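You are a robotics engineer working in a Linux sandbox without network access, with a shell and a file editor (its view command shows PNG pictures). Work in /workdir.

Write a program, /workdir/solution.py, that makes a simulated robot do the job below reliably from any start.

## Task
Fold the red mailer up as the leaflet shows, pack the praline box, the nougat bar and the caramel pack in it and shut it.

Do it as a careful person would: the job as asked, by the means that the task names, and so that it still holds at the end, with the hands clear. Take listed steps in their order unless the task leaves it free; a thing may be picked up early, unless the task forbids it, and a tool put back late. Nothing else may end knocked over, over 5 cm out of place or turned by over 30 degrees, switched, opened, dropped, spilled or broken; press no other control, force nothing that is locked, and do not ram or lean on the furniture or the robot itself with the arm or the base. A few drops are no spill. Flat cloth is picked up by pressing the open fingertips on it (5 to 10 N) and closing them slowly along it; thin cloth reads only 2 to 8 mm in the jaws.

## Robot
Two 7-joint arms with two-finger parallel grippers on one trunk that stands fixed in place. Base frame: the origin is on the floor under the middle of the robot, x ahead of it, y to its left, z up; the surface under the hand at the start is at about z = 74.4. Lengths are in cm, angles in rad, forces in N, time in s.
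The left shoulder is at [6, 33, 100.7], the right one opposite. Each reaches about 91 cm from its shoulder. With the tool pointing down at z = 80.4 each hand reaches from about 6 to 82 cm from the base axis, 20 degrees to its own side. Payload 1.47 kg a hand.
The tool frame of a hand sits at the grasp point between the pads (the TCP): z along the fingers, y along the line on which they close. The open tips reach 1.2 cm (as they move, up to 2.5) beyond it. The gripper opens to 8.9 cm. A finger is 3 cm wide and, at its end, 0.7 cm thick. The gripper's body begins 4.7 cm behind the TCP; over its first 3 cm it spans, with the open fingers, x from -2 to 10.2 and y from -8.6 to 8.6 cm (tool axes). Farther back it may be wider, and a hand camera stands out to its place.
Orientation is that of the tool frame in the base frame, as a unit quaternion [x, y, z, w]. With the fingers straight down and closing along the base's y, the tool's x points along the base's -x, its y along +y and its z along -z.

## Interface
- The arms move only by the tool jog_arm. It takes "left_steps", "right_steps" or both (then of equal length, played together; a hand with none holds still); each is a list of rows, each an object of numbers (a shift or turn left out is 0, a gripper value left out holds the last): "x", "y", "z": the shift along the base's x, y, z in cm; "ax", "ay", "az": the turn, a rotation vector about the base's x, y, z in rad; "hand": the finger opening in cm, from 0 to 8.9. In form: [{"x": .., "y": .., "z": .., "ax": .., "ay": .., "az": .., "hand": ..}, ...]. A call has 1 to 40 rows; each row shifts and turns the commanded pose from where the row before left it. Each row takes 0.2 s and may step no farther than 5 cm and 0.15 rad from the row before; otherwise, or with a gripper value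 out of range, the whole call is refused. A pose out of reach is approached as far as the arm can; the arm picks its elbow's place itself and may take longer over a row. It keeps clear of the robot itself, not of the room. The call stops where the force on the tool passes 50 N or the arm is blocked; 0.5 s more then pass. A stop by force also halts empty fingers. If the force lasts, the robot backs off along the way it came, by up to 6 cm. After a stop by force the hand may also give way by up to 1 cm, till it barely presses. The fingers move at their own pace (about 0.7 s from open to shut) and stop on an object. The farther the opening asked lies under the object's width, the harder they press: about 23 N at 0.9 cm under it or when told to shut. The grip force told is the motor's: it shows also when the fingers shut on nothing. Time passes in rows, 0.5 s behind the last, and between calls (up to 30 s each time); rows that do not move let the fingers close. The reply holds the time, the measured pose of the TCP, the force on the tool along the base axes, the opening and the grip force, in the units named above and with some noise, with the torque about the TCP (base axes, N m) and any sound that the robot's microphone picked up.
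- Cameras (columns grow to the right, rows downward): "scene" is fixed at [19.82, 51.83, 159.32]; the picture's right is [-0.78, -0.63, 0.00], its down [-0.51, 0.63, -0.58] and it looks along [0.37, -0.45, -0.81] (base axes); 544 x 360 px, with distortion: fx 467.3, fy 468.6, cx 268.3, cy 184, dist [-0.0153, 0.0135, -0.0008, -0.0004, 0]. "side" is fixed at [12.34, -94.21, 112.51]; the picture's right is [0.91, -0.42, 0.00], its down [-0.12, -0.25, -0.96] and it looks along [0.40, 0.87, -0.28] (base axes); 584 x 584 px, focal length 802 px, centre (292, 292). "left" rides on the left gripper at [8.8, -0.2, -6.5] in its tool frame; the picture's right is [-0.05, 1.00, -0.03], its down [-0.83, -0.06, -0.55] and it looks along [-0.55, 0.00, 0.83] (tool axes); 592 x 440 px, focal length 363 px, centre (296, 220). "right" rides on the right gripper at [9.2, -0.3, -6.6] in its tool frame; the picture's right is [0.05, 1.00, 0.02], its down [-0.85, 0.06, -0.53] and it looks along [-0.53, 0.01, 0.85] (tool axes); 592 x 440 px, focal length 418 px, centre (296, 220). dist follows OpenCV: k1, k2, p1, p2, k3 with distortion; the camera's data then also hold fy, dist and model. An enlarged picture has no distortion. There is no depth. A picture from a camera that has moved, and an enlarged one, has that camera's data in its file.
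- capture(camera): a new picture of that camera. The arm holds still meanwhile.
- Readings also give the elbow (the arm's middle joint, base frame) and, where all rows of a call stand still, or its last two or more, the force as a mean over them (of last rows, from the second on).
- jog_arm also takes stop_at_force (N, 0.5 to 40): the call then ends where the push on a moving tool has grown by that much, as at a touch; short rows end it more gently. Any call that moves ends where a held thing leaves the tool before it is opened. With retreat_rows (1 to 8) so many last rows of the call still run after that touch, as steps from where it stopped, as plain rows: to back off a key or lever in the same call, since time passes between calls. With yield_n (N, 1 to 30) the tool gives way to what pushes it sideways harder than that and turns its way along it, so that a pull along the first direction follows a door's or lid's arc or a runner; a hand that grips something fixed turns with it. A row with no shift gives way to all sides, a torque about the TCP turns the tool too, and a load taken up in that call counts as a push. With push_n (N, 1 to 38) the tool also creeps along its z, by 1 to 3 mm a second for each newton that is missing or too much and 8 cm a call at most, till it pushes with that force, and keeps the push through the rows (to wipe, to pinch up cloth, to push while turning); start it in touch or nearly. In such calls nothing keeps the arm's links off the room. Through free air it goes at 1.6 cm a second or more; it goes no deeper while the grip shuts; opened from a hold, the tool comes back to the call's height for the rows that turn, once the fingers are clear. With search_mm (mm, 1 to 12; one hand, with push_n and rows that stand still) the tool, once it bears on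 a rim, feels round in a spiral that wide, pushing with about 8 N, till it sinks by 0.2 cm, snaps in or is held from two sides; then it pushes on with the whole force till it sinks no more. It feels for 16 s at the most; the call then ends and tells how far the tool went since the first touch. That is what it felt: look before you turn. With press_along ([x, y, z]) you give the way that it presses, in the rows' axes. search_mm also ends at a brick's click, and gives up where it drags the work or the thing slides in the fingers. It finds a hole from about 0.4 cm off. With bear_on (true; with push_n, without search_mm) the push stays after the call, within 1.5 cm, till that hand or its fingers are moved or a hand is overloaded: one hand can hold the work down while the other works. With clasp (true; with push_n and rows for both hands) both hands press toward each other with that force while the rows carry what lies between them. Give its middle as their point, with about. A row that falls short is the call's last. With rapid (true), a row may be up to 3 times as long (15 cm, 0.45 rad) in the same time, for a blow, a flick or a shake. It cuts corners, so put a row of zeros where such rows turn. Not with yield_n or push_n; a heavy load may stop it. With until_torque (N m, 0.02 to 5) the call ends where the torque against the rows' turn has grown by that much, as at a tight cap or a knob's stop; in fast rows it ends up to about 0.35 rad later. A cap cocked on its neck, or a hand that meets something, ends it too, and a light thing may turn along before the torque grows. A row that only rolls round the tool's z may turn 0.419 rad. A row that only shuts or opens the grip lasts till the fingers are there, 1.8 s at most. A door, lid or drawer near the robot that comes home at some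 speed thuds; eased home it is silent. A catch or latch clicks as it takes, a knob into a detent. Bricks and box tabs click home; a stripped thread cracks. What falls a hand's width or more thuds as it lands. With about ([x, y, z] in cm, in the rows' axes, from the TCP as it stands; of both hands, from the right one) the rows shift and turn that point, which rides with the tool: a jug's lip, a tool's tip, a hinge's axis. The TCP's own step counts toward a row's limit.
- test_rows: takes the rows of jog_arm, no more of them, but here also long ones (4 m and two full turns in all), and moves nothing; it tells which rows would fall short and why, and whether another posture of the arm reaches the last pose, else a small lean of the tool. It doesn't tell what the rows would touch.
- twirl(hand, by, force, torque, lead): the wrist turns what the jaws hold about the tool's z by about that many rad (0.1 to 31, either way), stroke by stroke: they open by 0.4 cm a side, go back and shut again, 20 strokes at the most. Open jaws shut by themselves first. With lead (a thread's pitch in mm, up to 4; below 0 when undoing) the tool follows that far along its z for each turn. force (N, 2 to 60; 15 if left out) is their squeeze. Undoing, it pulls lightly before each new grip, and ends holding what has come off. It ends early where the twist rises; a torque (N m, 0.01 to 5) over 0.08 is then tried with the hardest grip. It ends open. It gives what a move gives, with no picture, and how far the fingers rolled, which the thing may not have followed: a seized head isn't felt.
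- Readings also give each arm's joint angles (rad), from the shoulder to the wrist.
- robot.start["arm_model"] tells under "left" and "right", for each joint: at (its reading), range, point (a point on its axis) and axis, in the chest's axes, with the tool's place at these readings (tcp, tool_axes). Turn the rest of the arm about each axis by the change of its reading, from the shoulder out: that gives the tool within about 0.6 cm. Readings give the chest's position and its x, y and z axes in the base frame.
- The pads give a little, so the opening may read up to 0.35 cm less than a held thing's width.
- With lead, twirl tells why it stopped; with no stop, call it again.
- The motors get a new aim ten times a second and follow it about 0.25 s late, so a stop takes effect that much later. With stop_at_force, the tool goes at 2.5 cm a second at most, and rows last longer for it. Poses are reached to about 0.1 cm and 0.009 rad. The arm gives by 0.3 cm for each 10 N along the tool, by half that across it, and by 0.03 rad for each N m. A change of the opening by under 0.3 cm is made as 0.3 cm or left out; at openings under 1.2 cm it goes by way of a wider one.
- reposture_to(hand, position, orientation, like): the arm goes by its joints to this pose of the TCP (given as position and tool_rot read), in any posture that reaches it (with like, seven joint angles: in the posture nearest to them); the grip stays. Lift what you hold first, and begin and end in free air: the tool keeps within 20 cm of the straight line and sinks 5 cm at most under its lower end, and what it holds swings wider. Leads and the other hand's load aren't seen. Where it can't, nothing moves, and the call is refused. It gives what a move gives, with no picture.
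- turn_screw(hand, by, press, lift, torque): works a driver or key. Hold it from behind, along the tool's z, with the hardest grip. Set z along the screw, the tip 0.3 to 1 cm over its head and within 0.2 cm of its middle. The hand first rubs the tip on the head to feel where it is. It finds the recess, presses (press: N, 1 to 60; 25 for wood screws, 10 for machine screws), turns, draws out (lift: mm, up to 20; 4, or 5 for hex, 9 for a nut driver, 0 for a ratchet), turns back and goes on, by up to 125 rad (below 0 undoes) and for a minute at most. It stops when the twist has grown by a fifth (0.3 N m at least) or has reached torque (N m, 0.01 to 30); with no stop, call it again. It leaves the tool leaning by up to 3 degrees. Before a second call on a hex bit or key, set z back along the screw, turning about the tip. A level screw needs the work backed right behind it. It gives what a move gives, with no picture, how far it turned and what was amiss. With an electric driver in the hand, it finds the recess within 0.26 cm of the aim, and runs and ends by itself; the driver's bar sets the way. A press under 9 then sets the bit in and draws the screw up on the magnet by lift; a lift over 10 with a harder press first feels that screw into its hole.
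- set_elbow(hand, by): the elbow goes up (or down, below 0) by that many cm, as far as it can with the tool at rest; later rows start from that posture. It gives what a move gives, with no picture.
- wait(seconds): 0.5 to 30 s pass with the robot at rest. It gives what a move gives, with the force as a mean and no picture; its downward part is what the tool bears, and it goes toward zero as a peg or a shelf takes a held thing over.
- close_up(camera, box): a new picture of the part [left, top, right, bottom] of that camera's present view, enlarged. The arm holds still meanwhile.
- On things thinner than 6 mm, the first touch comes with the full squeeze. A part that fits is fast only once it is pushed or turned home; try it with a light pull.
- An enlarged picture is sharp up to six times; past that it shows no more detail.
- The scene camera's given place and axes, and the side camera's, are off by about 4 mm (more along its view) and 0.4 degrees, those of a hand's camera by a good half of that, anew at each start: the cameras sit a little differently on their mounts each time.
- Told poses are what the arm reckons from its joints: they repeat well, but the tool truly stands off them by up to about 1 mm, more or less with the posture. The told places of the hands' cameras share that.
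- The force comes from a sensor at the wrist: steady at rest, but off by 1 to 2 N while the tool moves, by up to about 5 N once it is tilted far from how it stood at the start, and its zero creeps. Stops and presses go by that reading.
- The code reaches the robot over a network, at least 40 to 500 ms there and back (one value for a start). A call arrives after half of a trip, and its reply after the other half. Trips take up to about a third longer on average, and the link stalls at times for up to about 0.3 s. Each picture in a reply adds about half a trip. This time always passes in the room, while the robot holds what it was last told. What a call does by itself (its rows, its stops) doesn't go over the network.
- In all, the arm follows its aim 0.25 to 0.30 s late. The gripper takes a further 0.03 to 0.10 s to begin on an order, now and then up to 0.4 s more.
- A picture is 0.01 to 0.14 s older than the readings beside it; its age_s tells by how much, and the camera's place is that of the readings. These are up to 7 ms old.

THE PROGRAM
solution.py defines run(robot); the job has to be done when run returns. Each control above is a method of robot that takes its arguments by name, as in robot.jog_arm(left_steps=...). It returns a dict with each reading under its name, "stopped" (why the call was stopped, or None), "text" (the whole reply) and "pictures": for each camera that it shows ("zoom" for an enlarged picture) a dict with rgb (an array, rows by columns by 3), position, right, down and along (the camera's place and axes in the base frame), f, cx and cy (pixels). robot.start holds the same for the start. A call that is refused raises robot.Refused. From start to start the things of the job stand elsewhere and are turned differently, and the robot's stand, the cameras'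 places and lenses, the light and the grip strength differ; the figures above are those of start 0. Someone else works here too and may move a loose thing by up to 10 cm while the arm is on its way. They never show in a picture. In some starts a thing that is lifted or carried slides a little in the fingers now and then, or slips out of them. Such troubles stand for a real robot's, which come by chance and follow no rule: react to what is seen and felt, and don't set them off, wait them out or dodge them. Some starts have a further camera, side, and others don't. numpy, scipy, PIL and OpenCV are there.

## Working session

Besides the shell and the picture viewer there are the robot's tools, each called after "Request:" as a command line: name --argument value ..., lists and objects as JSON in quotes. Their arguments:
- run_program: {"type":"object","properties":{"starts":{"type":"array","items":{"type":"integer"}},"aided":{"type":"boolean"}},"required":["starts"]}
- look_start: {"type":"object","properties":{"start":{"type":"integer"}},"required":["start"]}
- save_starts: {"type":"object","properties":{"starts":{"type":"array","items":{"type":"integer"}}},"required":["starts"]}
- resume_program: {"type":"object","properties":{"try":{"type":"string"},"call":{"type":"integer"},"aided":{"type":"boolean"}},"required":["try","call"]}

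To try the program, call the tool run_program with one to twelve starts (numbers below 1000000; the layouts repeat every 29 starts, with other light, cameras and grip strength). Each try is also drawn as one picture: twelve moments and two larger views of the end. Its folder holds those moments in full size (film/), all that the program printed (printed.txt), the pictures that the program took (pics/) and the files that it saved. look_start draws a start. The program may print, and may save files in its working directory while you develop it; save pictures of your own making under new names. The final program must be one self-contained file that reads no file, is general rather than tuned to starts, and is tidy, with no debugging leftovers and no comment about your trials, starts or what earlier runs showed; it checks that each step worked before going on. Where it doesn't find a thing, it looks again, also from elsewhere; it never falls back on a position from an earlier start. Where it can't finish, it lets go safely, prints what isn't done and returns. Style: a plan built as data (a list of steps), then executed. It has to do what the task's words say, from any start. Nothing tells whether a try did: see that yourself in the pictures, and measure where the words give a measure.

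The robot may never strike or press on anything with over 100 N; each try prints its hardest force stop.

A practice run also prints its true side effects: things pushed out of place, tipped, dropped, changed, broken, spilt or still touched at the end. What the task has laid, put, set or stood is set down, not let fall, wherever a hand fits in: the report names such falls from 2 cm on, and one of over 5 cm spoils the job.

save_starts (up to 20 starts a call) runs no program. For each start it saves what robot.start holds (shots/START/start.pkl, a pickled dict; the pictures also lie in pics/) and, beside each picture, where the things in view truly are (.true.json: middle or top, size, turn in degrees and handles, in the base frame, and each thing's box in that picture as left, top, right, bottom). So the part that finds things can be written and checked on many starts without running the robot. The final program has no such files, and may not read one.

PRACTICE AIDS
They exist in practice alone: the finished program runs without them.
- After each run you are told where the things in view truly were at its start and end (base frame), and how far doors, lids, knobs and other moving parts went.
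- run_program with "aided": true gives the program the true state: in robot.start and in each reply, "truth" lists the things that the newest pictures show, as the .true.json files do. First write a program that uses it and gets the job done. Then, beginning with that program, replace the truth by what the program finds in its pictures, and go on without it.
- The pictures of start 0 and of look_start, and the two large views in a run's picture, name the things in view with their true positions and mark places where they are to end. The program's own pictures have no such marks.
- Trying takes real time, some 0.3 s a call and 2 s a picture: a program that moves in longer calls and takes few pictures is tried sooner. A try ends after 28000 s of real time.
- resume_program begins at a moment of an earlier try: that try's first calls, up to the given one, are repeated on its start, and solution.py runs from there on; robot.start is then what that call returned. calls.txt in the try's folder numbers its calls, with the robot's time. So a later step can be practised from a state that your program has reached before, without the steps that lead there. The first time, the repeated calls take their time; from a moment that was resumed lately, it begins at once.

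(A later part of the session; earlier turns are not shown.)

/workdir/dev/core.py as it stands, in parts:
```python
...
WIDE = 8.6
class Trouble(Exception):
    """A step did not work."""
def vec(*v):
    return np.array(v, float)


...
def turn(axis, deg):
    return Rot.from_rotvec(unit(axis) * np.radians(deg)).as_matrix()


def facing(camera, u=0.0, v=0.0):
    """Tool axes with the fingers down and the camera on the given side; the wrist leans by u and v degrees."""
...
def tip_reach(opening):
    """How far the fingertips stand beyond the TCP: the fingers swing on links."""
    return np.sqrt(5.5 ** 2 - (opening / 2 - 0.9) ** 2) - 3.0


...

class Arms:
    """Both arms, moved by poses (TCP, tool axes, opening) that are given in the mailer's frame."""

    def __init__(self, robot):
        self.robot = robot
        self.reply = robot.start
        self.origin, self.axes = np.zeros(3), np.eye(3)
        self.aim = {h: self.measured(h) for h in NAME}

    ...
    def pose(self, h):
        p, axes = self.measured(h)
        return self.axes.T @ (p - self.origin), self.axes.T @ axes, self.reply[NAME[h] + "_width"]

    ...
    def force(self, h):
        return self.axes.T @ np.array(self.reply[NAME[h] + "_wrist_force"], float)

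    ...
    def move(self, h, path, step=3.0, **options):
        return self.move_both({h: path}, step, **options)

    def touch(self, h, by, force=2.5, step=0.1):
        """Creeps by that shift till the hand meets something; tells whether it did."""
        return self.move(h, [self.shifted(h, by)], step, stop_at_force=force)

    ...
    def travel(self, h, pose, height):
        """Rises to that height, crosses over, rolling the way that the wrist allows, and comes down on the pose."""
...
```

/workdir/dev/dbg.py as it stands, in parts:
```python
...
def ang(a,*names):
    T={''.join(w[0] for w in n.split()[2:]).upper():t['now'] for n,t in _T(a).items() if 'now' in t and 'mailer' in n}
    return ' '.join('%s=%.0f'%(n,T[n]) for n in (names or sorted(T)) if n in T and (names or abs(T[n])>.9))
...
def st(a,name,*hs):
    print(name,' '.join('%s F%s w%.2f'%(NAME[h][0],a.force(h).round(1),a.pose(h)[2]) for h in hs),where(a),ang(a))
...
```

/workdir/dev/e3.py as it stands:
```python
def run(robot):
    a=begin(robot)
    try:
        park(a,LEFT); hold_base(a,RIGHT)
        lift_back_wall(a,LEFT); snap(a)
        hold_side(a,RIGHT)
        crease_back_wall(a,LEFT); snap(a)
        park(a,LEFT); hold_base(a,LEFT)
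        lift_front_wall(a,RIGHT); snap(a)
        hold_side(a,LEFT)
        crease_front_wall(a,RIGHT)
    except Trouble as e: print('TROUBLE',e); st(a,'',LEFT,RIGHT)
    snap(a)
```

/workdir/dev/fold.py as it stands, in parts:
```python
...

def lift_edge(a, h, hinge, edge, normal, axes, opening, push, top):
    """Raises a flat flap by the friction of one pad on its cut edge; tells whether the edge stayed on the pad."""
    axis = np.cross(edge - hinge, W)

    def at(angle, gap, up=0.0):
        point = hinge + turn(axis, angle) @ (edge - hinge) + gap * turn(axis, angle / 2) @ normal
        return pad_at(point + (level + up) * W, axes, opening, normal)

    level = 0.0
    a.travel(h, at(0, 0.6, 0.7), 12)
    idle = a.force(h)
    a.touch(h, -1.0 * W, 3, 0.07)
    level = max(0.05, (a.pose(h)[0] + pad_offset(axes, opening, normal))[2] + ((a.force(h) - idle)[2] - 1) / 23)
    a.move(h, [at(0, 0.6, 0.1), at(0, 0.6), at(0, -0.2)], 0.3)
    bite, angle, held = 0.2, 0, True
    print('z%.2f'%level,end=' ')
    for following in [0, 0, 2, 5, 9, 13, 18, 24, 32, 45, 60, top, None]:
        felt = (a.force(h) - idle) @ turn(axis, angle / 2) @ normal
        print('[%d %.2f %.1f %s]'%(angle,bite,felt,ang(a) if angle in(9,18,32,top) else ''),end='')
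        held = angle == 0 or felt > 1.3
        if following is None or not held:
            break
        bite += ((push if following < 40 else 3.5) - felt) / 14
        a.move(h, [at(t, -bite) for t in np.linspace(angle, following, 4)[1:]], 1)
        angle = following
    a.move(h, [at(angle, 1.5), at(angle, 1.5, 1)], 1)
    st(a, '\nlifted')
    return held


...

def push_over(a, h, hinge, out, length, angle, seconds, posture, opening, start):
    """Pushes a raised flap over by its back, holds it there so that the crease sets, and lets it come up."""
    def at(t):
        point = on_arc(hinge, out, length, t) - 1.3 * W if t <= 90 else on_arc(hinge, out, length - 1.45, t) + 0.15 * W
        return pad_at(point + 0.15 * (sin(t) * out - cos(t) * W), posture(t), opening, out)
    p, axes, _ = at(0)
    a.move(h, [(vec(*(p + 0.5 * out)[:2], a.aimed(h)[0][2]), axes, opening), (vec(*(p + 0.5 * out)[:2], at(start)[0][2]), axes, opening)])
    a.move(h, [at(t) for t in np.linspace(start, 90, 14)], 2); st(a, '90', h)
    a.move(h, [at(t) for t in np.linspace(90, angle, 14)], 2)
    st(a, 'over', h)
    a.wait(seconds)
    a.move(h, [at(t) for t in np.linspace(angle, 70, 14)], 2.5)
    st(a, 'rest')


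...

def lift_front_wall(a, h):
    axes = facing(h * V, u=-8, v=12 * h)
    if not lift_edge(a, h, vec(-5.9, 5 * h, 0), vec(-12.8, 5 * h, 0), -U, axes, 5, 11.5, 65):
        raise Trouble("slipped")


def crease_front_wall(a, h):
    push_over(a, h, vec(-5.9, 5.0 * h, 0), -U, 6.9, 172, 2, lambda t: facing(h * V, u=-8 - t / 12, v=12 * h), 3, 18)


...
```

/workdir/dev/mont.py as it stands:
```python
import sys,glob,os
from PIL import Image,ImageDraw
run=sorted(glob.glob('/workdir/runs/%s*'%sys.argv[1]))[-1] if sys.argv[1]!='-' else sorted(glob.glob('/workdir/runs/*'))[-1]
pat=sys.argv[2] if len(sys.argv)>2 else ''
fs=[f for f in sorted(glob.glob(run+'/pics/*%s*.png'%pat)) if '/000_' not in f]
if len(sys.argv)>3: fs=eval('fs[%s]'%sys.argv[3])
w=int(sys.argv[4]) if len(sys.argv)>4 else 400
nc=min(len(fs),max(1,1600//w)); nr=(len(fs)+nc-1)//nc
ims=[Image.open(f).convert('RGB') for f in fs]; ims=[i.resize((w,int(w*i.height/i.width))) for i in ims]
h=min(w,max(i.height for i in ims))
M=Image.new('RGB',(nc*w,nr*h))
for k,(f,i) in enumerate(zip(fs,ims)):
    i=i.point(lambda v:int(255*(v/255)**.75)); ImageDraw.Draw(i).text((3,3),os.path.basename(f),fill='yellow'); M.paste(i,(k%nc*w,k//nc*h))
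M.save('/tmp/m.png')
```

View /tmp/m.png

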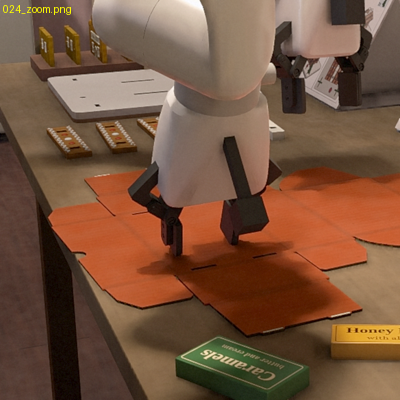

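```bash
cd /workdir && python3 - <<'E'
s=open('dev/fold.py').read()
i=s.index('def lift_edge'); j=s.index('def push_over')
s=s[:i]+'''def lift_edge(a, h, hinge, edge, normal, deep, axes, opening, push, top):
    """Raises a flat flap with one pad; tells whether its edge stayed on the pad.

    One corner of the pad lifts the cut edge by friction. A centimetre up, the hand leans toward
    the side called deep, which brings the pad's other corner well down behind the edge.
    """
    axis, length = np.cross(edge - hinge, W), np.linalg.norm(edge - hinge)

    def at(angle, gap, roll=0.0, skew=0.0, up=0.0):
        tool = turn(np.cross(deep, normal), 3 - 7 * skew) @ turn(np.cross(W, deep), 26 * roll - 6) @ axes
        corner = hinge + turn(axis, angle) @ (edge - hinge) + gap * turn(axis, angle / 2) @ normal
        return corner_at(corner + (level + up) * W, tool, opening, normal, -deep)

    level = 0.0
    a.travel(h, at(0, 0.6, up=0.7), 12)
    idle = a.force(h)
    a.touch(h, -1.0 * W, 3, 0.07)
    level = max(0.0, (a.pose(h)[0] - at(0, 0.6)[0])[2] + ((a.force(h) - idle)[2] - 1) / 23)
    a.move(h, [at(0, 0.6, up=0.1), at(0, 0.6), at(0, -0.2)], 0.3)
    low = np.degrees(1.3 / length)
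    stages = [(0, 0, 0), (0, 0, 0), (low / 3, 0, 0), (low, 0, 0), (low, 0.5, 0), (low, 1, 0), (low, 1, 1)]
    stages += [(angle, 1, 1) for angle in (14, 19, 25, 33, 45, 58, top)]
    bite, now, held = 0.2, vec(0, 0, 0), True
    print('z%.2f'%level,end=' ')
    for stage in stages + [None]:
        felt = (a.force(h) - idle) @ turn(axis, now[0] / 2) @ normal
        print('[%d %.2f %.1f %s]'%(now[0],bite,felt,ang(a) if now[0] in(19,25,33,top) else ''),end='')
        held = now[0] == 0 or now[0] > 20 or felt > 1.3
        if stage is None or not held:
            break
        if now[0] < 20:
            bite += (push - felt) / 14
        a.move(h, [at(t, -bite, roll, skew) for t, roll, skew in np.linspace(now, stage, 4)[1:]], 1)
        now = vec(*stage)
    a.move(h, [at(now[0], 1.5, *now[1:]), at(now[0], 1.5, *now[1:], up=1)], 1)
    st(a, '\\nlifted')
    return held


def lift_back_wall(a, h):
    skew = turn(W, 19.6 * h)
    if not lift_edge(a, h, vec(5.9, 9.1 * h, 0), vec(23.38, 9.1 * h, 0), skew @ U, skew @ V * h,
                     skew @ facing(h * V, u=5), WIDE, 3.8, 75):
        raise Trouble("slipped")


'''+s[j:]
i=s.index('def lift_front_wall'); j=s.index('def crease_front_wall')
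s=s[:i]+'''def lift_front_wall(a, h):
    if not lift_edge(a, h, vec(-5.9, 4.5 * h, 0), vec(-12.8, 4.5 * h, 0), -U, h * V, facing(h * V, u=-7), 5, 8.5, 65):
        raise Trouble("slipped")


'''+s[j:]
open('dev/fold.py','w').write(s)
s=open('dev/core.py').read()
s=s.replace('''class Arms:''','''def corner_at(point, axes, opening, side, end):
    """The pose that puts one corner of a pad's end there."""
    offset = vec(1.4 * np.sign(axes[:, 0] @ end), opening / 2 * np.sign(axes[:, 1] @ side), tip_reach(opening))
    return np.asarray(point, float) - axes @ offset, axes, opening


class Arms:''')
open('dev/core.py','w').write(s)
E
dev/mk e3.py
```

```text
(no output)
```

Request:
run_program --starts '[0]' --aided true

```text
start 0: the program ran to its end; ended at 39 s after 16 calls; force stops 0; side effects: sweets box is still touched; picture: runs/027_start0/film.png
truly, at the start (base frame, cm): red mailer middle [42.8, 3.3, 74.5], turned -87.0 degrees; praline box middle [51.5, -40.5, 75.2], turned -27.0 degrees; red mailer inside top [43.2, 3.3, 74.7], turned -87.0 degrees; nougat bar middle [48.7, -27.8, 75.1], turned -26.0 degrees; caramel pack middle [35.9, -27.1, 75.2], turned 119.0 degrees; red mailer front wall middle [33.5, 2.8, 74.5], turned to 0.0 degrees (shut 90.0, open 0.0); red mailer left front ear middle [32.9, 14.4, 74.5], turned to -0.0 degrees (shut 90.0, open 0.0); red mailer left outer wall middle [42.1, 16.1, 74.5], turned to -0.0 degrees (shut 90.0, open 0.0); red mailer back wall middle [52.1, 3.8, 74.5], turned to -0.0 degrees (shut 90.0, open 0.0); red mailer right front ear middle [34.2, -8.8, 74.5], turned to -0.0 degrees (shut 90.0, open 0.0); red mailer right outer wall middle [43.5, -9.5, 74.5], turned to -0.0 degrees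 (shut 90.0, open 0.0); red mailer left wall top middle [41.9, 19.9, 74.5], turned to 0.0 degrees (shut 90.0, open 0.0); red mailer left back ear middle [51.4, 15.4, 74.5], turned to 0.0 degrees (shut 90.0, open 0.0); red mailer right wall top middle [43.7, -13.3, 74.5], turned to 0.0 degrees (shut 90.0, open 0.0); red mailer right back ear middle [52.6, -7.8, 74.5], turned to 0.0 degrees (shut 90.0, open 0.0); red mailer left inner wall middle [41.7, 23.6, 74.5], turned to 0.0 degrees (shut 90.0, open 0.0)
truly, at the end (base frame, cm): red mailer middle [42.8, 3.3, 74.5], turned -87.0 degrees; praline box middle [51.5, -40.5, 75.2], turned -27.0 degrees; red mailer inside top [43.2, 3.3, 74.7], turned -87.0 degrees; nougat bar middle [48.7, -27.8, 75.1], turned -26.0 degrees; caramel pack middle [35.9, -27.1, 75.2], turned 119.0 degrees; red mailer left lid wing middle [60.7, 15.1, 74.5], turned to -0.0 degrees (shut 90.0, open 0.0); red mailer right outer wall middle [43.5, -9.5, 74.5], turned to 0.0 degrees (shut 90.0, open 0.0); red mailer front wall middle [33.5, 2.8, 74.5], turned to 0.0 degrees (shut 90.0, open 0.0); red mailer lid middle [61.3, 4.3, 74.5], turned to -0.1 degrees (shut 90.0, open 0.0); red mailer right front ear middle [34.2, -8.8, 74.5], turned to 0.0 degrees (shut 90.0, open 0.0); red mailer left back ear middle [51.3, 15.4, 74.5], turned to 0.0 degrees (shut 90.0, open 0.0); red mailer back wall middle [52.1, 3.8, 74.5], turned to 0.0 degrees (shut 90.0, open 0.0); red mailer right wall top middle [43.7, -13.3, 74.5], turned to -0.0 degrees (shut 90.0, open 0.0); red mailer tuck flap middle [70.1, 4.8, 74.5], turned to 0.0 degrees (shut 90.0, open 0.0); red mailer right back ear middle [52.6, -7.8, 74.5], turned to 0.0 degrees (shut 90.0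, open 0.0); red mailer right inner wall middle [43.9, -17.0, 74.5], turned to -0.0 degrees (shut 90.0, open 0.0)
truly, parts that move: red mailer front wall turns from 90 (shut) to 0 (open) degrees: 0 at the start, 0 to 0 on the way, 0 at the end; red mailer left front ear turns from 90 (shut) to 0 (open) degrees: -0 at the start, -0 to -0 on the way, 0 at the end; red mailer left outer wall turns from 90 (shut) to 0 (open) degrees: -0 at the start, -0 to -0 on the way, 0 at the end; red mailer back wall turns from 90 (shut) to 0 (open) degrees: -0 at the start, -0 to 2.8 on the way, 0 at the end; red mailer right front ear turns from 90 (shut) to 0 (open) degrees: -0 at the start, -0 to -0 on the way, 0 at the end; red mailer right outer wall turns from 90 (shut) to 0 (open) degrees: -0 at the start, -0 to -0 on the way, 0 at the end; red mailer left wall top turns from 90 (shut) to 0 (open) degrees: 0 at the start, 0 to 0 on the way, 0 at the end; red mailer left back ear turns from 90 (shut) to 0 (open) degrees: 0 at the start, 0 to 0 on the way, 0 at the end
hold r F[-2.8  1.9 25.5] w5.32 [0.  0.  0.1] -0/0 
z0.04 [0 0.20 1.9 ][0 0.33 2.7 ][0 0.41 4.4 ][1 0.37 3.8 ][4 0.37 4.6 ][4 0.31 3.2 ][4 0.35 -1.1 ]
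lifted  [0.  0.  0.1] -0/0 
TROUBLE slipped
 l F[-0.7  0.2  0.8] w8.60 r F[-3.9  1.  27.6] w5.40 [0.  0.  0.1] -0/0
```

```bash
cd /workdir && python3 dev/mont.py - '' : 400
```

```text
(no output)
```

View /tmp/m.png

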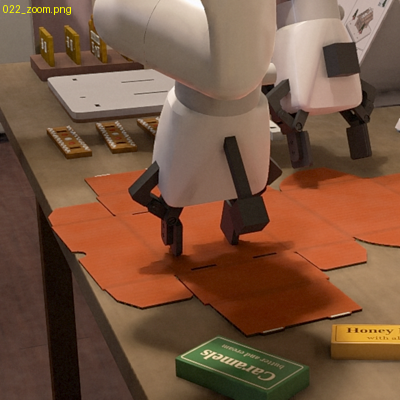

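```bash
cd /workdir && sed -i 's/3 - 7 \* skew/9 - 14 * skew/' dev/fold.py && sed -i "s/^        held = now\[0\] == 0 or/        if SEE and abs(now[0]-low)<.01: snap(a,'side',edge+W,3); print([_T(a).get('red mailer '+n,{}).get('now') for n in('back wall','lid','left lid wing')])\n&/" dev/fold.py && echo "SEE=True" >> dev/dbg.py && dev/mk e3.py
```

```text
(no output)
```

Request:
run_program --starts '[0]' --aided true

```text
start 0: the program ran to its end; ended at 38 s after 17 calls; force stops 0; side effects: sweets box is still touched; picture: runs/028_start0/film.png
truly, at the start (base frame, cm): red mailer middle [42.8, 3.3, 74.5], turned -87.0 degrees; praline box middle [51.5, -40.5, 75.2], turned -27.0 degrees; red mailer inside top [43.2, 3.3, 74.7], turned -87.0 degrees; nougat bar middle [48.7, -27.8, 75.1], turned -26.0 degrees; caramel pack middle [35.9, -27.1, 75.2], turned 119.0 degrees; red mailer front wall middle [33.5, 2.8, 74.5], turned to 0.0 degrees (shut 90.0, open 0.0); red mailer left front ear middle [32.9, 14.4, 74.5], turned to -0.0 degrees (shut 90.0, open 0.0); red mailer left outer wall middle [42.1, 16.1, 74.5], turned to -0.0 degrees (shut 90.0, open 0.0); red mailer back wall middle [52.1, 3.8, 74.5], turned to -0.0 degrees (shut 90.0, open 0.0); red mailer right front ear middle [34.2, -8.8, 74.5], turned to -0.0 degrees (shut 90.0, open 0.0); red mailer right outer wall middle [43.5, -9.5, 74.5], turned to -0.0 degrees (shut 90.0, open 0.0); red mailer left wall top middle [41.9, 19.9, 74.5], turned to 0.0 degrees (shut 90.0, open 0.0); red mailer left back ear middle [51.4, 15.4, 74.5], turned to 0.0 degrees (shut 90.0, open 0.0); red mailer right wall top middle [43.7, -13.3, 74.5], turned to 0.0 degrees (shut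 90.0, open 0.0); red mailer right back ear middle [52.6, -7.8, 74.5], turned to 0.0 degrees (shut 90.0, open 0.0); red mailer left inner wall middle [41.7, 23.6, 74.5], turned to 0.0 degrees (shut 90.0, open 0.0)
truly, at the end (base frame, cm): red mailer middle [42.8, 3.3, 74.5], turned -87.0 degrees; praline box middle [51.5, -40.5, 75.2], turned -27.0 degrees; red mailer inside top [43.2, 3.3, 74.7], turned -87.0 degrees; nougat bar middle [48.7, -27.8, 75.1], turned -26.0 degrees; caramel pack middle [35.9, -27.1, 75.2], turned 119.0 degrees; red mailer left lid wing middle [60.7, 15.1, 74.5], turned to 0.0 degrees (shut 90.0, open 0.0); red mailer right outer wall middle [43.5, -9.5, 74.5], turned to 0.0 degrees (shut 90.0, open 0.0); red mailer front wall middle [33.5, 2.8, 74.5], turned to 0.0 degrees (shut 90.0, open 0.0); red mailer right front ear middle [34.2, -8.8, 74.5], turned to 0.0 degrees (shut 90.0, open 0.0); red mailer lid middle [61.3, 4.3, 74.5], turned to -0.1 degrees (shut 90.0, open 0.0); red mailer left back ear middle [51.4, 15.4, 74.5], turned to 0.0 degrees (shut 90.0, open 0.0); red mailer back wall middle [52.1, 3.8, 74.5], turned to 0.0 degrees (shut 90.0, open 0.0); red mailer right wall top middle [43.7, -13.3, 74.5], turned to -0.0 degrees (shut 90.0, open 0.0); red mailer tuck flap middle [70.1, 4.8, 74.5], turned to -0.0 degrees (shut 90.0, open 0.0); red mailer right back ear middle [52.6, -7.8, 74.5], turned to 0.0 degrees (shut 90.0, open 0.0); red mailer right inner wall middle [43.9, -17.0, 74.5], turned to -0.0 degrees (shut 90.0, open 0.0)
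truly, parts that move: red mailer front wall turns from 90 (shut) to 0 (open) degrees: 0 at the start, 0 to 0 on the way, 0 at the end; red mailer left front ear turns from 90 (shut) to 0 (open) degrees: -0 at the start, -0 to -0 on the way, 0 at the end; red mailer left outer wall turns from 90 (shut) to 0 (open) degrees: -0 at the start, -0 to -0 on the way, 0 at the end; red mailer back wall turns from 90 (shut) to 0 (open) degrees: -0 at the start, -0 to 3 on the way, 0 at the end; red mailer right front ear turns from 90 (shut) to 0 (open) degrees: -0 at the start, -0 to -0 on the way, 0 at the end; red mailer right outer wall turns from 90 (shut) to 0 (open) degrees: -0 at the start, -0 to -0 on the way, 0 at the end; red mailer left wall top turns from 90 (shut) to 0 (open) degrees: 0 at the start, 0 to 0 on the way, 0 at the end; red mailer left back ear turns from 90 (shut) to 0 (open) degrees: 0 at the start, 0 to 0 on the way, 0 at the end
hold r F[-2.5  1.9 24.9] w5.32 [0.  0.  0.1] -0/0 
z0.12 [0 0.20 2.0 ][0 0.33 4.0 ][0 0.32 3.8 ][1 0.31 4.7 ][4 0.25 3.0 ][3.0, 2.1, 0.0]
[4 0.31 -0.6 ][0.0, -0.1, 0.0]

lifted  [0.  0.  0.1] -0/0 
TROUBLE slipped
 l F[-0.4  0.1 -0.3] w8.60 r F[-3.   1.  27.2] w5.36 [0.  0.  0.1] -0/0
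```

```bash
cd /workdir && python3 dev/mont.py - '' : 400
```

```text
(no output)
```

View /tmp/m.png

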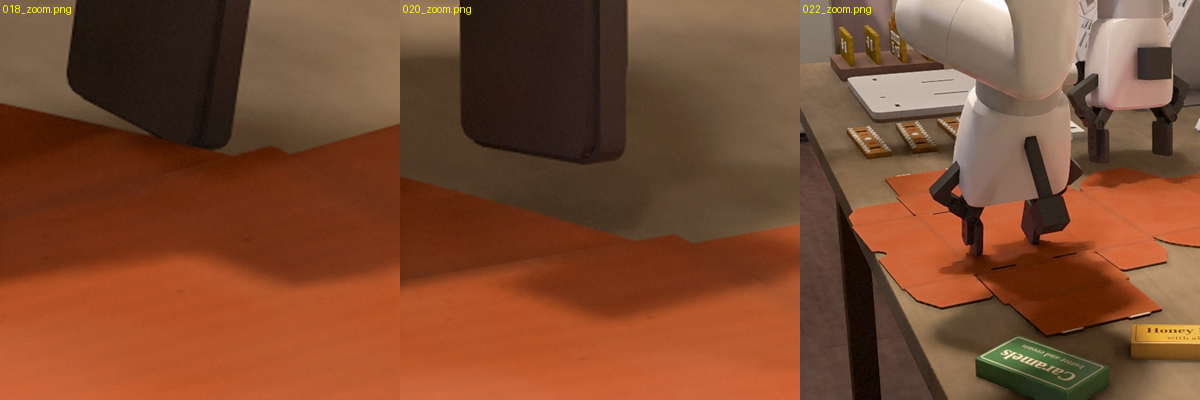

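```bash
cd /workdir; ls; ls dev runs; cat dev/core.py
```

```text
dev
pics
runs
shots
solution.py
start0
dev:
core.py
dbg.py
e1.py
e2.py
e3.py
e4.py
fold.py
geo.py
lib0.py
mk
mont.py
ortho.py
p

runs:
002_start0
003_start0
004_start0
005_start0
006_start0
007_start0
008_start0
009_start0
010_start1
010_start12
010_start14
010_start2
011_start0
012_start0
013_start0
014_start0
015_start0
016_start0
017_start0
018_start0
019_start0
020_start0
020_start11
020_start3
020_start6
021_start6
022_start0
023_start0
024_start0
025_start0
026_start0
027_start0
028_start0
import re

import cv2
import numpy as np
from scipy.spatial.transform import Rotation as Rot

U, V, W = np.eye(3)
LEFT, RIGHT = 1, -1
NAME = {LEFT: "left", RIGHT: "right"}
CARD = 0.3
WIDE = 8.6


class Trouble(Exception):
    """A step did not work."""


def vec(*v):
    return np.array(v, float)


def unit(v):
    v = np.asarray(v, float)
    return v / np.linalg.norm(v)


def sin(deg):
    return np.sin(np.radians(deg))


def cos(deg):
    return np.cos(np.radians(deg))


def turn(axis, deg):
    return Rot.from_rotvec(unit(axis) * np.radians(deg)).as_matrix()


def facing(camera, u=0.0, v=0.0):
    """Tool axes with the fingers down and the camera on the given side; the wrist leans by u and v degrees."""
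    x = unit(camera)
    down = np.column_stack([x, np.cross(-W, x), -W])
    if abs(x[0]) > abs(x[1]):
        return turn(U, -v) @ turn(V, u) @ down
    return turn(V, u) @ turn(U, -v) @ down


def tip_reach(opening):
    """How far the fingertips stand beyond the TCP: the fingers swing on links."""
    return np.sqrt(5.5 ** 2 - (opening / 2 - 0.9) ** 2) - 3.0


def tips_at(point, axes, opening):
    """The pose that puts the point midway between the fingertips there."""
    return np.asarray(point, float) - tip_reach(opening) * axes[:, 2], axes, opening


def pad_offset(axes, opening, side):
    """From the TCP to the end of the pad on the given side, at the height of that finger's lowest corner."""
    corner = 1.25 * abs(axes[2, 0]) + 0.35 * (1 - np.hypot(axes[2, 1], axes[2, 2]))
    return tip_reach(opening) * axes[:, 2] + np.sign(axes[:, 1] @ side) * opening / 2 * axes[:, 1] - corner * W


def pad_at(point, axes, opening, side):
    return np.asarray(point, float) - pad_offset(axes, opening, side), axes, opening


def corner_at(point, axes, opening, side, end):
    """The pose that puts one corner of a pad's end there."""
    offset = vec(1.4 * np.sign(axes[:, 0] @ end), opening / 2 * np.sign(axes[:, 1] @ side), tip_reach(opening))
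    return np.asarray(point, float) - axes @ offset, axes, opening


class Arms:
    """Both arms, moved by poses (TCP, tool axes, opening) that are given in the mailer's frame."""

    def __init__(self, robot):
        self.robot = robot
        self.reply = robot.start
        self.origin, self.axes = np.zeros(3), np.eye(3)
        self.aim = {h: self.measured(h) for h in NAME}

    def measured(self, h):
        return (np.array(self.reply[NAME[h] + "_position"], float),
                Rot.from_quat(self.reply[NAME[h] + "_tool_rot"]).as_matrix())

    def pose(self, h):
        p, axes = self.measured(h)
        return self.axes.T @ (p - self.origin), self.axes.T @ axes, self.reply[NAME[h] + "_width"]

    def aimed(self, h):
        p, axes = self.aim[h]
        return self.axes.T @ (p - self.origin), self.axes.T @ axes

    def force(self, h):
        return self.axes.T @ np.array(self.reply[NAME[h] + "_wrist_force"], float)

    def shifted(self, h, by=(0, 0, 0), opening=None):
        p, axes = self.aimed(h)
        return p + by, axes, opening

    def spread(self, h, path, step):
        """Fills a path in with poses no farther apart than a row may go, in the base frame."""
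        p, axes = self.aim[h]
        poses = []
        for point, tool, opening in path:
            q, tool = self.origin + self.axes @ point, self.axes @ tool
            spin = Rot.from_matrix(tool @ axes.T).as_rotvec()
            n = max(1, int(np.ceil(max(np.linalg.norm(q - p) / step, np.linalg.norm(spin) / 0.145))))
            poses += [(p + t * (q - p), Rot.from_rotvec(t * spin).as_matrix() @ axes, opening) for t in np.arange(1, n + 1) / n]
            p, axes = q, tool
        return poses

    def rows(self, h, poses):
        p, axes = self.aim[h]
        rows = []
        for q, tool, opening in poses:
            change = np.r_[q - p, Rot.from_matrix(tool @ axes.T).as_rotvec()]
            rows.append(dict(zip(("x", "y", "z", "ax", "ay", "az"), map(float, change))))
            if opening is not None:
                rows[-1]["hand"] = float(np.clip(opening, 0, 8.9))
            p, axes = q, tool
        return rows

    def move_both(self, paths, step=3.0, **options):
        """Plays the paths together; tells whether a touch ended them early."""
        poses = {h: self.spread(h, path, step) for h, path in paths.items()}
        done, total = 0, max(map(len, poses.values()))
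        while done < total:
            batch = {h: [path[min(i, len(path) - 1)] for i in range(done, min(done + 40, total))] for h, path in poses.items()}
            self.reply = self.robot.jog_arm(**{NAME[h] + "_steps": self.rows(h, batch[h]) for h in batch}, **options)
            self.trace(paths, None, options)
            why, short = self.reply["stopped"], "out of reach" in self.reply["text"]
            for h in batch:
                self.aim[h] = self.measured(h) if why or short or "push_n" in options else batch[h][-1][:2]
            if short:
                raise Trouble("a pose is out of reach")
            if why and "left the tool" in why:
                done += int(re.search(r"row (\d+)", why).group(1))
                rest = {h: [(self.axes.T @ (p - self.origin), self.axes.T @ axes, opening)
                            for p, axes, opening in path[min(done, len(path)) - 1:]] for h, path in poses.items()}
                return self.move_both(rest, step * 1.01, **options)
            if why and "as much as was asked" not in why:
                raise Trouble(why)
            if why:
                return True
            done += 40
        return False

    def move(self, h, path, step=3.0, **options):
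        return self.move_both({h: path}, step, **options)

    def touch(self, h, by, force=2.5, step=0.1):
        """Creeps by that shift till the hand meets something; tells whether it did."""
        return self.move(h, [self.shifted(h, by)], step, stop_at_force=force)

    def grip(self, h, opening):
        self.move(h, [self.shifted(h, opening=opening)] * 2)
        return self.pose(h)[2]

    def bear_down(self, h, force):
        """Keeps pressing straight down, with the sideways strain taken out."""
        press = dict(push_n=force, bear_on=True, press_along=[0, 0, -1])
        idle = self.force(h)
        self.move(h, [self.shifted(h)] * 3, **press)
        strain = (self.force(h) - idle) * (1, 1, 0)
        self.move(h, [self.shifted(h, strain / 15)] * 3, **press)

    def wait(self, seconds):
        self.reply = self.robot.wait(seconds=seconds)

    def lean_and_roll(self, h, point, axes):
        """Splits tool axes into a lean from straight down and the camera's bearing within the wrist's range."""
        swing = np.cross(-W, axes[:, 2])
        lean = swing / max(np.linalg.norm(swing), 1e-9) * np.arccos(np.clip(-axes[2, 2], -1, 1))
        x = Rot.from_rotvec(lean).as_matrix().T @ axes[:, 0]
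        out = point - 27 * axes[:, 2] - self.axes.T @ (vec(6, 33 * h, 0) - self.origin)
        outward = np.degrees(np.arctan2(out[1], out[0]))
        roll = (np.degrees(np.arctan2(x[1], x[0])) - outward + 180) % 360 - 180
        return lean, outward, roll

    def travel(self, h, pose, height):
        """Rises to that height, crosses over, rolling the way that the wrist allows, and comes down on the pose."""
        p, axes = self.aimed(h)
        q, tool, opening = pose
        lean0, out0, roll0 = self.lean_and_roll(h, p, axes)
        lean1, out1, roll1 = self.lean_and_roll(h, q, tool)
        wrist = h * np.degrees(self.reply[NAME[h] + "_joint angles"][6])
        roll0 += 360 * np.round((wrist - roll0) / 360)
        b0, b1 = out0 + roll0, out1 + roll1
        a, b = vec(p[0], p[1], max(p[2], height)), vec(q[0], q[1], max(q[2], height))
        n = int(max(np.hypot(b1 - b0, np.degrees(np.linalg.norm(lean1 - lean0))) / 7.5, np.linalg.norm(b - a) / 3)) + 1
        path = [(a, axes, None)]
        for t in np.arange(1, n + 1) / n:
            bearing = b0 + t * (b1 - b0)
            lean = Rot.from_rotvec(lean0 + t * (lean1 - lean0)).as_matrix()
            path.append((a + t * (b - a), lean @ facing(vec(cos(bearing), sin(bearing), 0)), opening))
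        self.move(h, path + [pose], 3.05)
```

```bash
cd /workdir; cat dev/dbg.py; cat dev/fold.py; cat dev/e3.py; cat dev/mk dev/p dev/mont.py
```

```text
import pickle
np.set_printoptions(precision=2,suppress=True,linewidth=200)
def _T(a): return {t['name']:t for t in a.reply.get('truth',[])}
def ang(a,*names):
    T={''.join(w[0] for w in n.split()[2:]).upper():t['now'] for n,t in _T(a).items() if 'now' in t and 'mailer' in n}
    return ' '.join('%s=%.0f'%(n,T[n]) for n in (names or sorted(T)) if n in T and (names or abs(T[n])>.9))
def where(a):
    m=_T(a).get('red mailer')
    if not m: return ''
    return '%s %.0f/%.0f'%((a.axes.T@(m['centre']-a.origin)).round(1),m['yaw']+90-np.degrees(np.arctan2(a.axes[1,0],a.axes[0,0])),m['tilt'])
def st(a,name,*hs):
    print(name,' '.join('%s F%s w%.2f'%(NAME[h][0],a.force(h).round(1),a.pose(h)[2]) for h in hs),where(a),ang(a))
def _trace(a,paths,plans,options):
    extra=[l[:230] for l in a.reply['text'].split('\n') if not l.startswith(('t:','left_','right_','chest','left joints','right joints')) and 'as much as was asked' not in l and 'left the tool' not in l]
    if extra: print('   !',extra)
Arms.trace=_trace
def truthframe(a,keepz=False):
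    T=_T(a); m=T['red mailer']; c=np.array(m['centre']); yaw=m['yaw']+90
    a.origin=vec(c[0],c[1],a.origin[2] if keepz else m['foot_top_z'][0]); a.axes=turn(W,yaw)
def snap(a,cam='side',at=(0,0,4),size=20):
    if cam in('side','scene'):
        p=a.cams[cam]; d=a.origin+a.axes@np.array(at,float)-p['position']; z=d@p['along']
        x=p['cx']+p['f']*(d@p['right'])/z; y=p['cy']+p['f']*(d@p['down'])/z; r=p['f']*size/z
        H,Wd=p['rgb'].shape[:2]; rx=r*Wd/H
        return a.robot.close_up(camera=cam,box=[int(max(0,x-rx)),int(max(0,y-r)),int(min(Wd,x+rx)),int(min(H,y+r))])['pictures']['zoom']
    return a.robot.capture(camera=cam)['pictures'][cam]
def begin(robot,start=0,z=74.4):
    a=Arms(robot); a.cams=pickle.load(open('/workdir/shots/%d/start.pkl'%start,'rb'))['pictures']
    if robot.start['t']>0: a.origin[2]=z; truthframe(a,True)
    else: truthframe(a); a.cams=robot.start['pictures']
    return a
SEE=True


def hold_down(a, h, u, v, opening, force):
    """Presses the blank on the table with two spread fingertips."""
    a.travel(h, tips_at((u, v * h, 1.6), facing(h * V, v=20 * h), opening), 12)
    if not a.touch(h, -2 * W, 3, 0.15):
        raise Trouble("no card under the holding hand")
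    a.bear_down(h, force)
    st(a, 'hold', h)


def hold_base(a, h):
    hold_down(a, h, -1.5, 3.5, 5, 28)


def hold_side(a, h):
    hold_down(a, h, 0, 20.5, 8, 20)


def on_arc(hinge, out, radius, angle):
    return hinge + radius * (cos(angle) * out + sin(angle) * W)


def lift_edge(a, h, hinge, edge, normal, deep, axes, opening, push, top):
    """Raises a flat flap with one pad; tells whether its edge stayed on the pad.

    One corner of the pad lifts the cut edge by friction. A centimetre up, the hand leans toward
    the side called deep, which brings the pad's other corner well down behind the edge.
    """
    axis, length = np.cross(edge - hinge, W), np.linalg.norm(edge - hinge)

    def at(angle, gap, roll=0.0, skew=0.0, up=0.0):
        tool = turn(np.cross(deep, normal), 9 - 14 * skew) @ turn(np.cross(W, deep), 26 * roll - 6) @ axes
        corner = hinge + turn(axis, angle) @ (edge - hinge) + gap * turn(axis, angle / 2) @ normal
        return corner_at(corner + (level + up) * W, tool, opening, normal, -deep)

    level = 0.0
    a.travel(h, at(0, 0.6, up=0.7), 12)
    idle = a.force(h)
    a.touch(h, -1.0 * W, 3, 0.07)
    level = max(0.0, (a.pose(h)[0] - at(0, 0.6)[0])[2] + ((a.force(h) - idle)[2] - 1) / 23)
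    a.move(h, [at(0, 0.6, up=0.1), at(0, 0.6), at(0, -0.2)], 0.3)
    low = np.degrees(1.3 / length)
    stages = [(0, 0, 0), (0, 0, 0), (low / 3, 0, 0), (low, 0, 0), (low, 0.5, 0), (low, 1, 0), (low, 1, 1)]
    stages += [(angle, 1, 1) for angle in (14, 19, 25, 33, 45, 58, top)]
    bite, now, held = 0.2, vec(0, 0, 0), True
    print('z%.2f'%level,end=' ')
    for stage in stages + [None]:
        felt = (a.force(h) - idle) @ turn(axis, now[0] / 2) @ normal
        print('[%d %.2f %.1f %s]'%(now[0],bite,felt,ang(a) if now[0] in(19,25,33,top) else ''),end='')
        if SEE and abs(now[0]-low)<.01: snap(a,'side',edge+W,3); print([_T(a).get('red mailer '+n,{}).get('now') for n in('back wall','lid','left lid wing')])
        held = now[0] == 0 or now[0] > 20 or felt > 1.3
        if stage is None or not held:
            break
        if now[0] < 20:
            bite += (push - felt) / 14
        a.move(h, [at(t, -bite, roll, skew) for t, roll, skew in np.linspace(now, stage, 4)[1:]], 1)
        now = vec(*stage)
    a.move(h, [at(now[0], 1.5, *now[1:]), at(now[0], 1.5, *now[1:], up=1)], 1)
    st(a, '\nlifted')
    return held


def lift_back_wall(a, h):
    skew = turn(W, 19.6 * h)
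    if not lift_edge(a, h, vec(5.9, 9.1 * h, 0), vec(23.38, 9.1 * h, 0), skew @ U, skew @ V * h,
                     skew @ facing(h * V, u=5), WIDE, 3.8, 75):
        raise Trouble("slipped")


def push_over(a, h, hinge, out, length, angle, seconds, posture, opening, start):
    """Pushes a raised flap over by its back, holds it there so that the crease sets, and lets it come up."""
    def at(t):
        point = on_arc(hinge, out, length, t) - 1.3 * W if t <= 90 else on_arc(hinge, out, length - 1.45, t) + 0.15 * W
        return pad_at(point + 0.15 * (sin(t) * out - cos(t) * W), posture(t), opening, out)
    p, axes, _ = at(0)
    a.move(h, [(vec(*(p + 0.5 * out)[:2], a.aimed(h)[0][2]), axes, opening), (vec(*(p + 0.5 * out)[:2], at(start)[0][2]), axes, opening)])
    a.move(h, [at(t) for t in np.linspace(start, 90, 14)], 2); st(a, '90', h)
    a.move(h, [at(t) for t in np.linspace(90, angle, 14)], 2)
    st(a, 'over', h)
    a.wait(seconds)
    a.move(h, [at(t) for t in np.linspace(angle, 70, 14)], 2.5)
    st(a, 'rest')


def crease_back_wall(a, h):
    push_over(a, h, vec(5.9, 11.0 * h, 0), U, 17.4, 174, 2, lambda t: facing(h * V, u=5 * cos(t), v=15 * h), WIDE, 8)
    a.move(h, [a.shifted(h, 8 * h * V)])


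def lift_front_wall(a, h):
    if not lift_edge(a, h, vec(-5.9, 4.5 * h, 0), vec(-12.8, 4.5 * h, 0), -U, h * V, facing(h * V, u=-7), 5, 8.5, 65):
        raise Trouble("slipped")


def crease_front_wall(a, h):
    push_over(a, h, vec(-5.9, 5.0 * h, 0), -U, 6.9, 172, 2, lambda t: facing(h * V, u=-8 - t / 12, v=12 * h), 3, 18)


def park(a, h, height=22):
    a.travel(h, tips_at((-2, 24 * h, height), facing(h * V), WIDE), height)
def run(robot):
    a=begin(robot)
    try:
        park(a,LEFT); hold_base(a,RIGHT)
        lift_back_wall(a,LEFT); snap(a)
        hold_side(a,RIGHT)
        crease_back_wall(a,LEFT); snap(a)
        park(a,LEFT); hold_base(a,LEFT)
        lift_front_wall(a,RIGHT); snap(a)
        hold_side(a,LEFT)
        crease_front_wall(a,RIGHT)
    except Trouble as e: print('TROUBLE',e); st(a,'',LEFT,RIGHT)
    snap(a)
#!/bin/bash
cd /workdir/dev; cat core.py dbg.py fold.py $1 > ../solution.py
#!/bin/bash
# head of what the last run printed (the tool shows the tail)
f=$(ls -d /workdir/runs/* | tail -1)/printed.txt; n=$(stat -c %s $f); if [ $n -gt 2900 ]; then head -c $((n-2800)) $f | cut -c1-220; fi; echo
import sys,glob,os
from PIL import Image,ImageDraw
run=sorted(glob.glob('/workdir/runs/%s*'%sys.argv[1]))[-1] if sys.argv[1]!='-' else sorted(glob.glob('/workdir/runs/*'))[-1]
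pat=sys.argv[2] if len(sys.argv)>2 else ''
fs=[f for f in sorted(glob.glob(run+'/pics/*%s*.png'%pat)) if '/000_' not in f]
if len(sys.argv)>3: fs=eval('fs[%s]'%sys.argv[3])
w=int(sys.argv[4]) if len(sys.argv)>4 else 400
nc=min(len(fs),max(1,1600//w)); nr=(len(fs)+nc-1)//nc
ims=[Image.open(f).convert('RGB') for f in fs]; ims=[i.resize((w,int(w*i.height/i.width))) for i in ims]
h=min(w,max(i.height for i in ims))
M=Image.new('RGB',(nc*w,nr*h))
for k,(f,i) in enumerate(zip(fs,ims)):
    i=i.point(lambda v:int(255*(v/255)**.75)); ImageDraw.Draw(i).text((3,3),os.path.basename(f),fill='yellow'); M.paste(i,(k%nc*w,k//nc*h))
M.save('/tmp/m.png')
```

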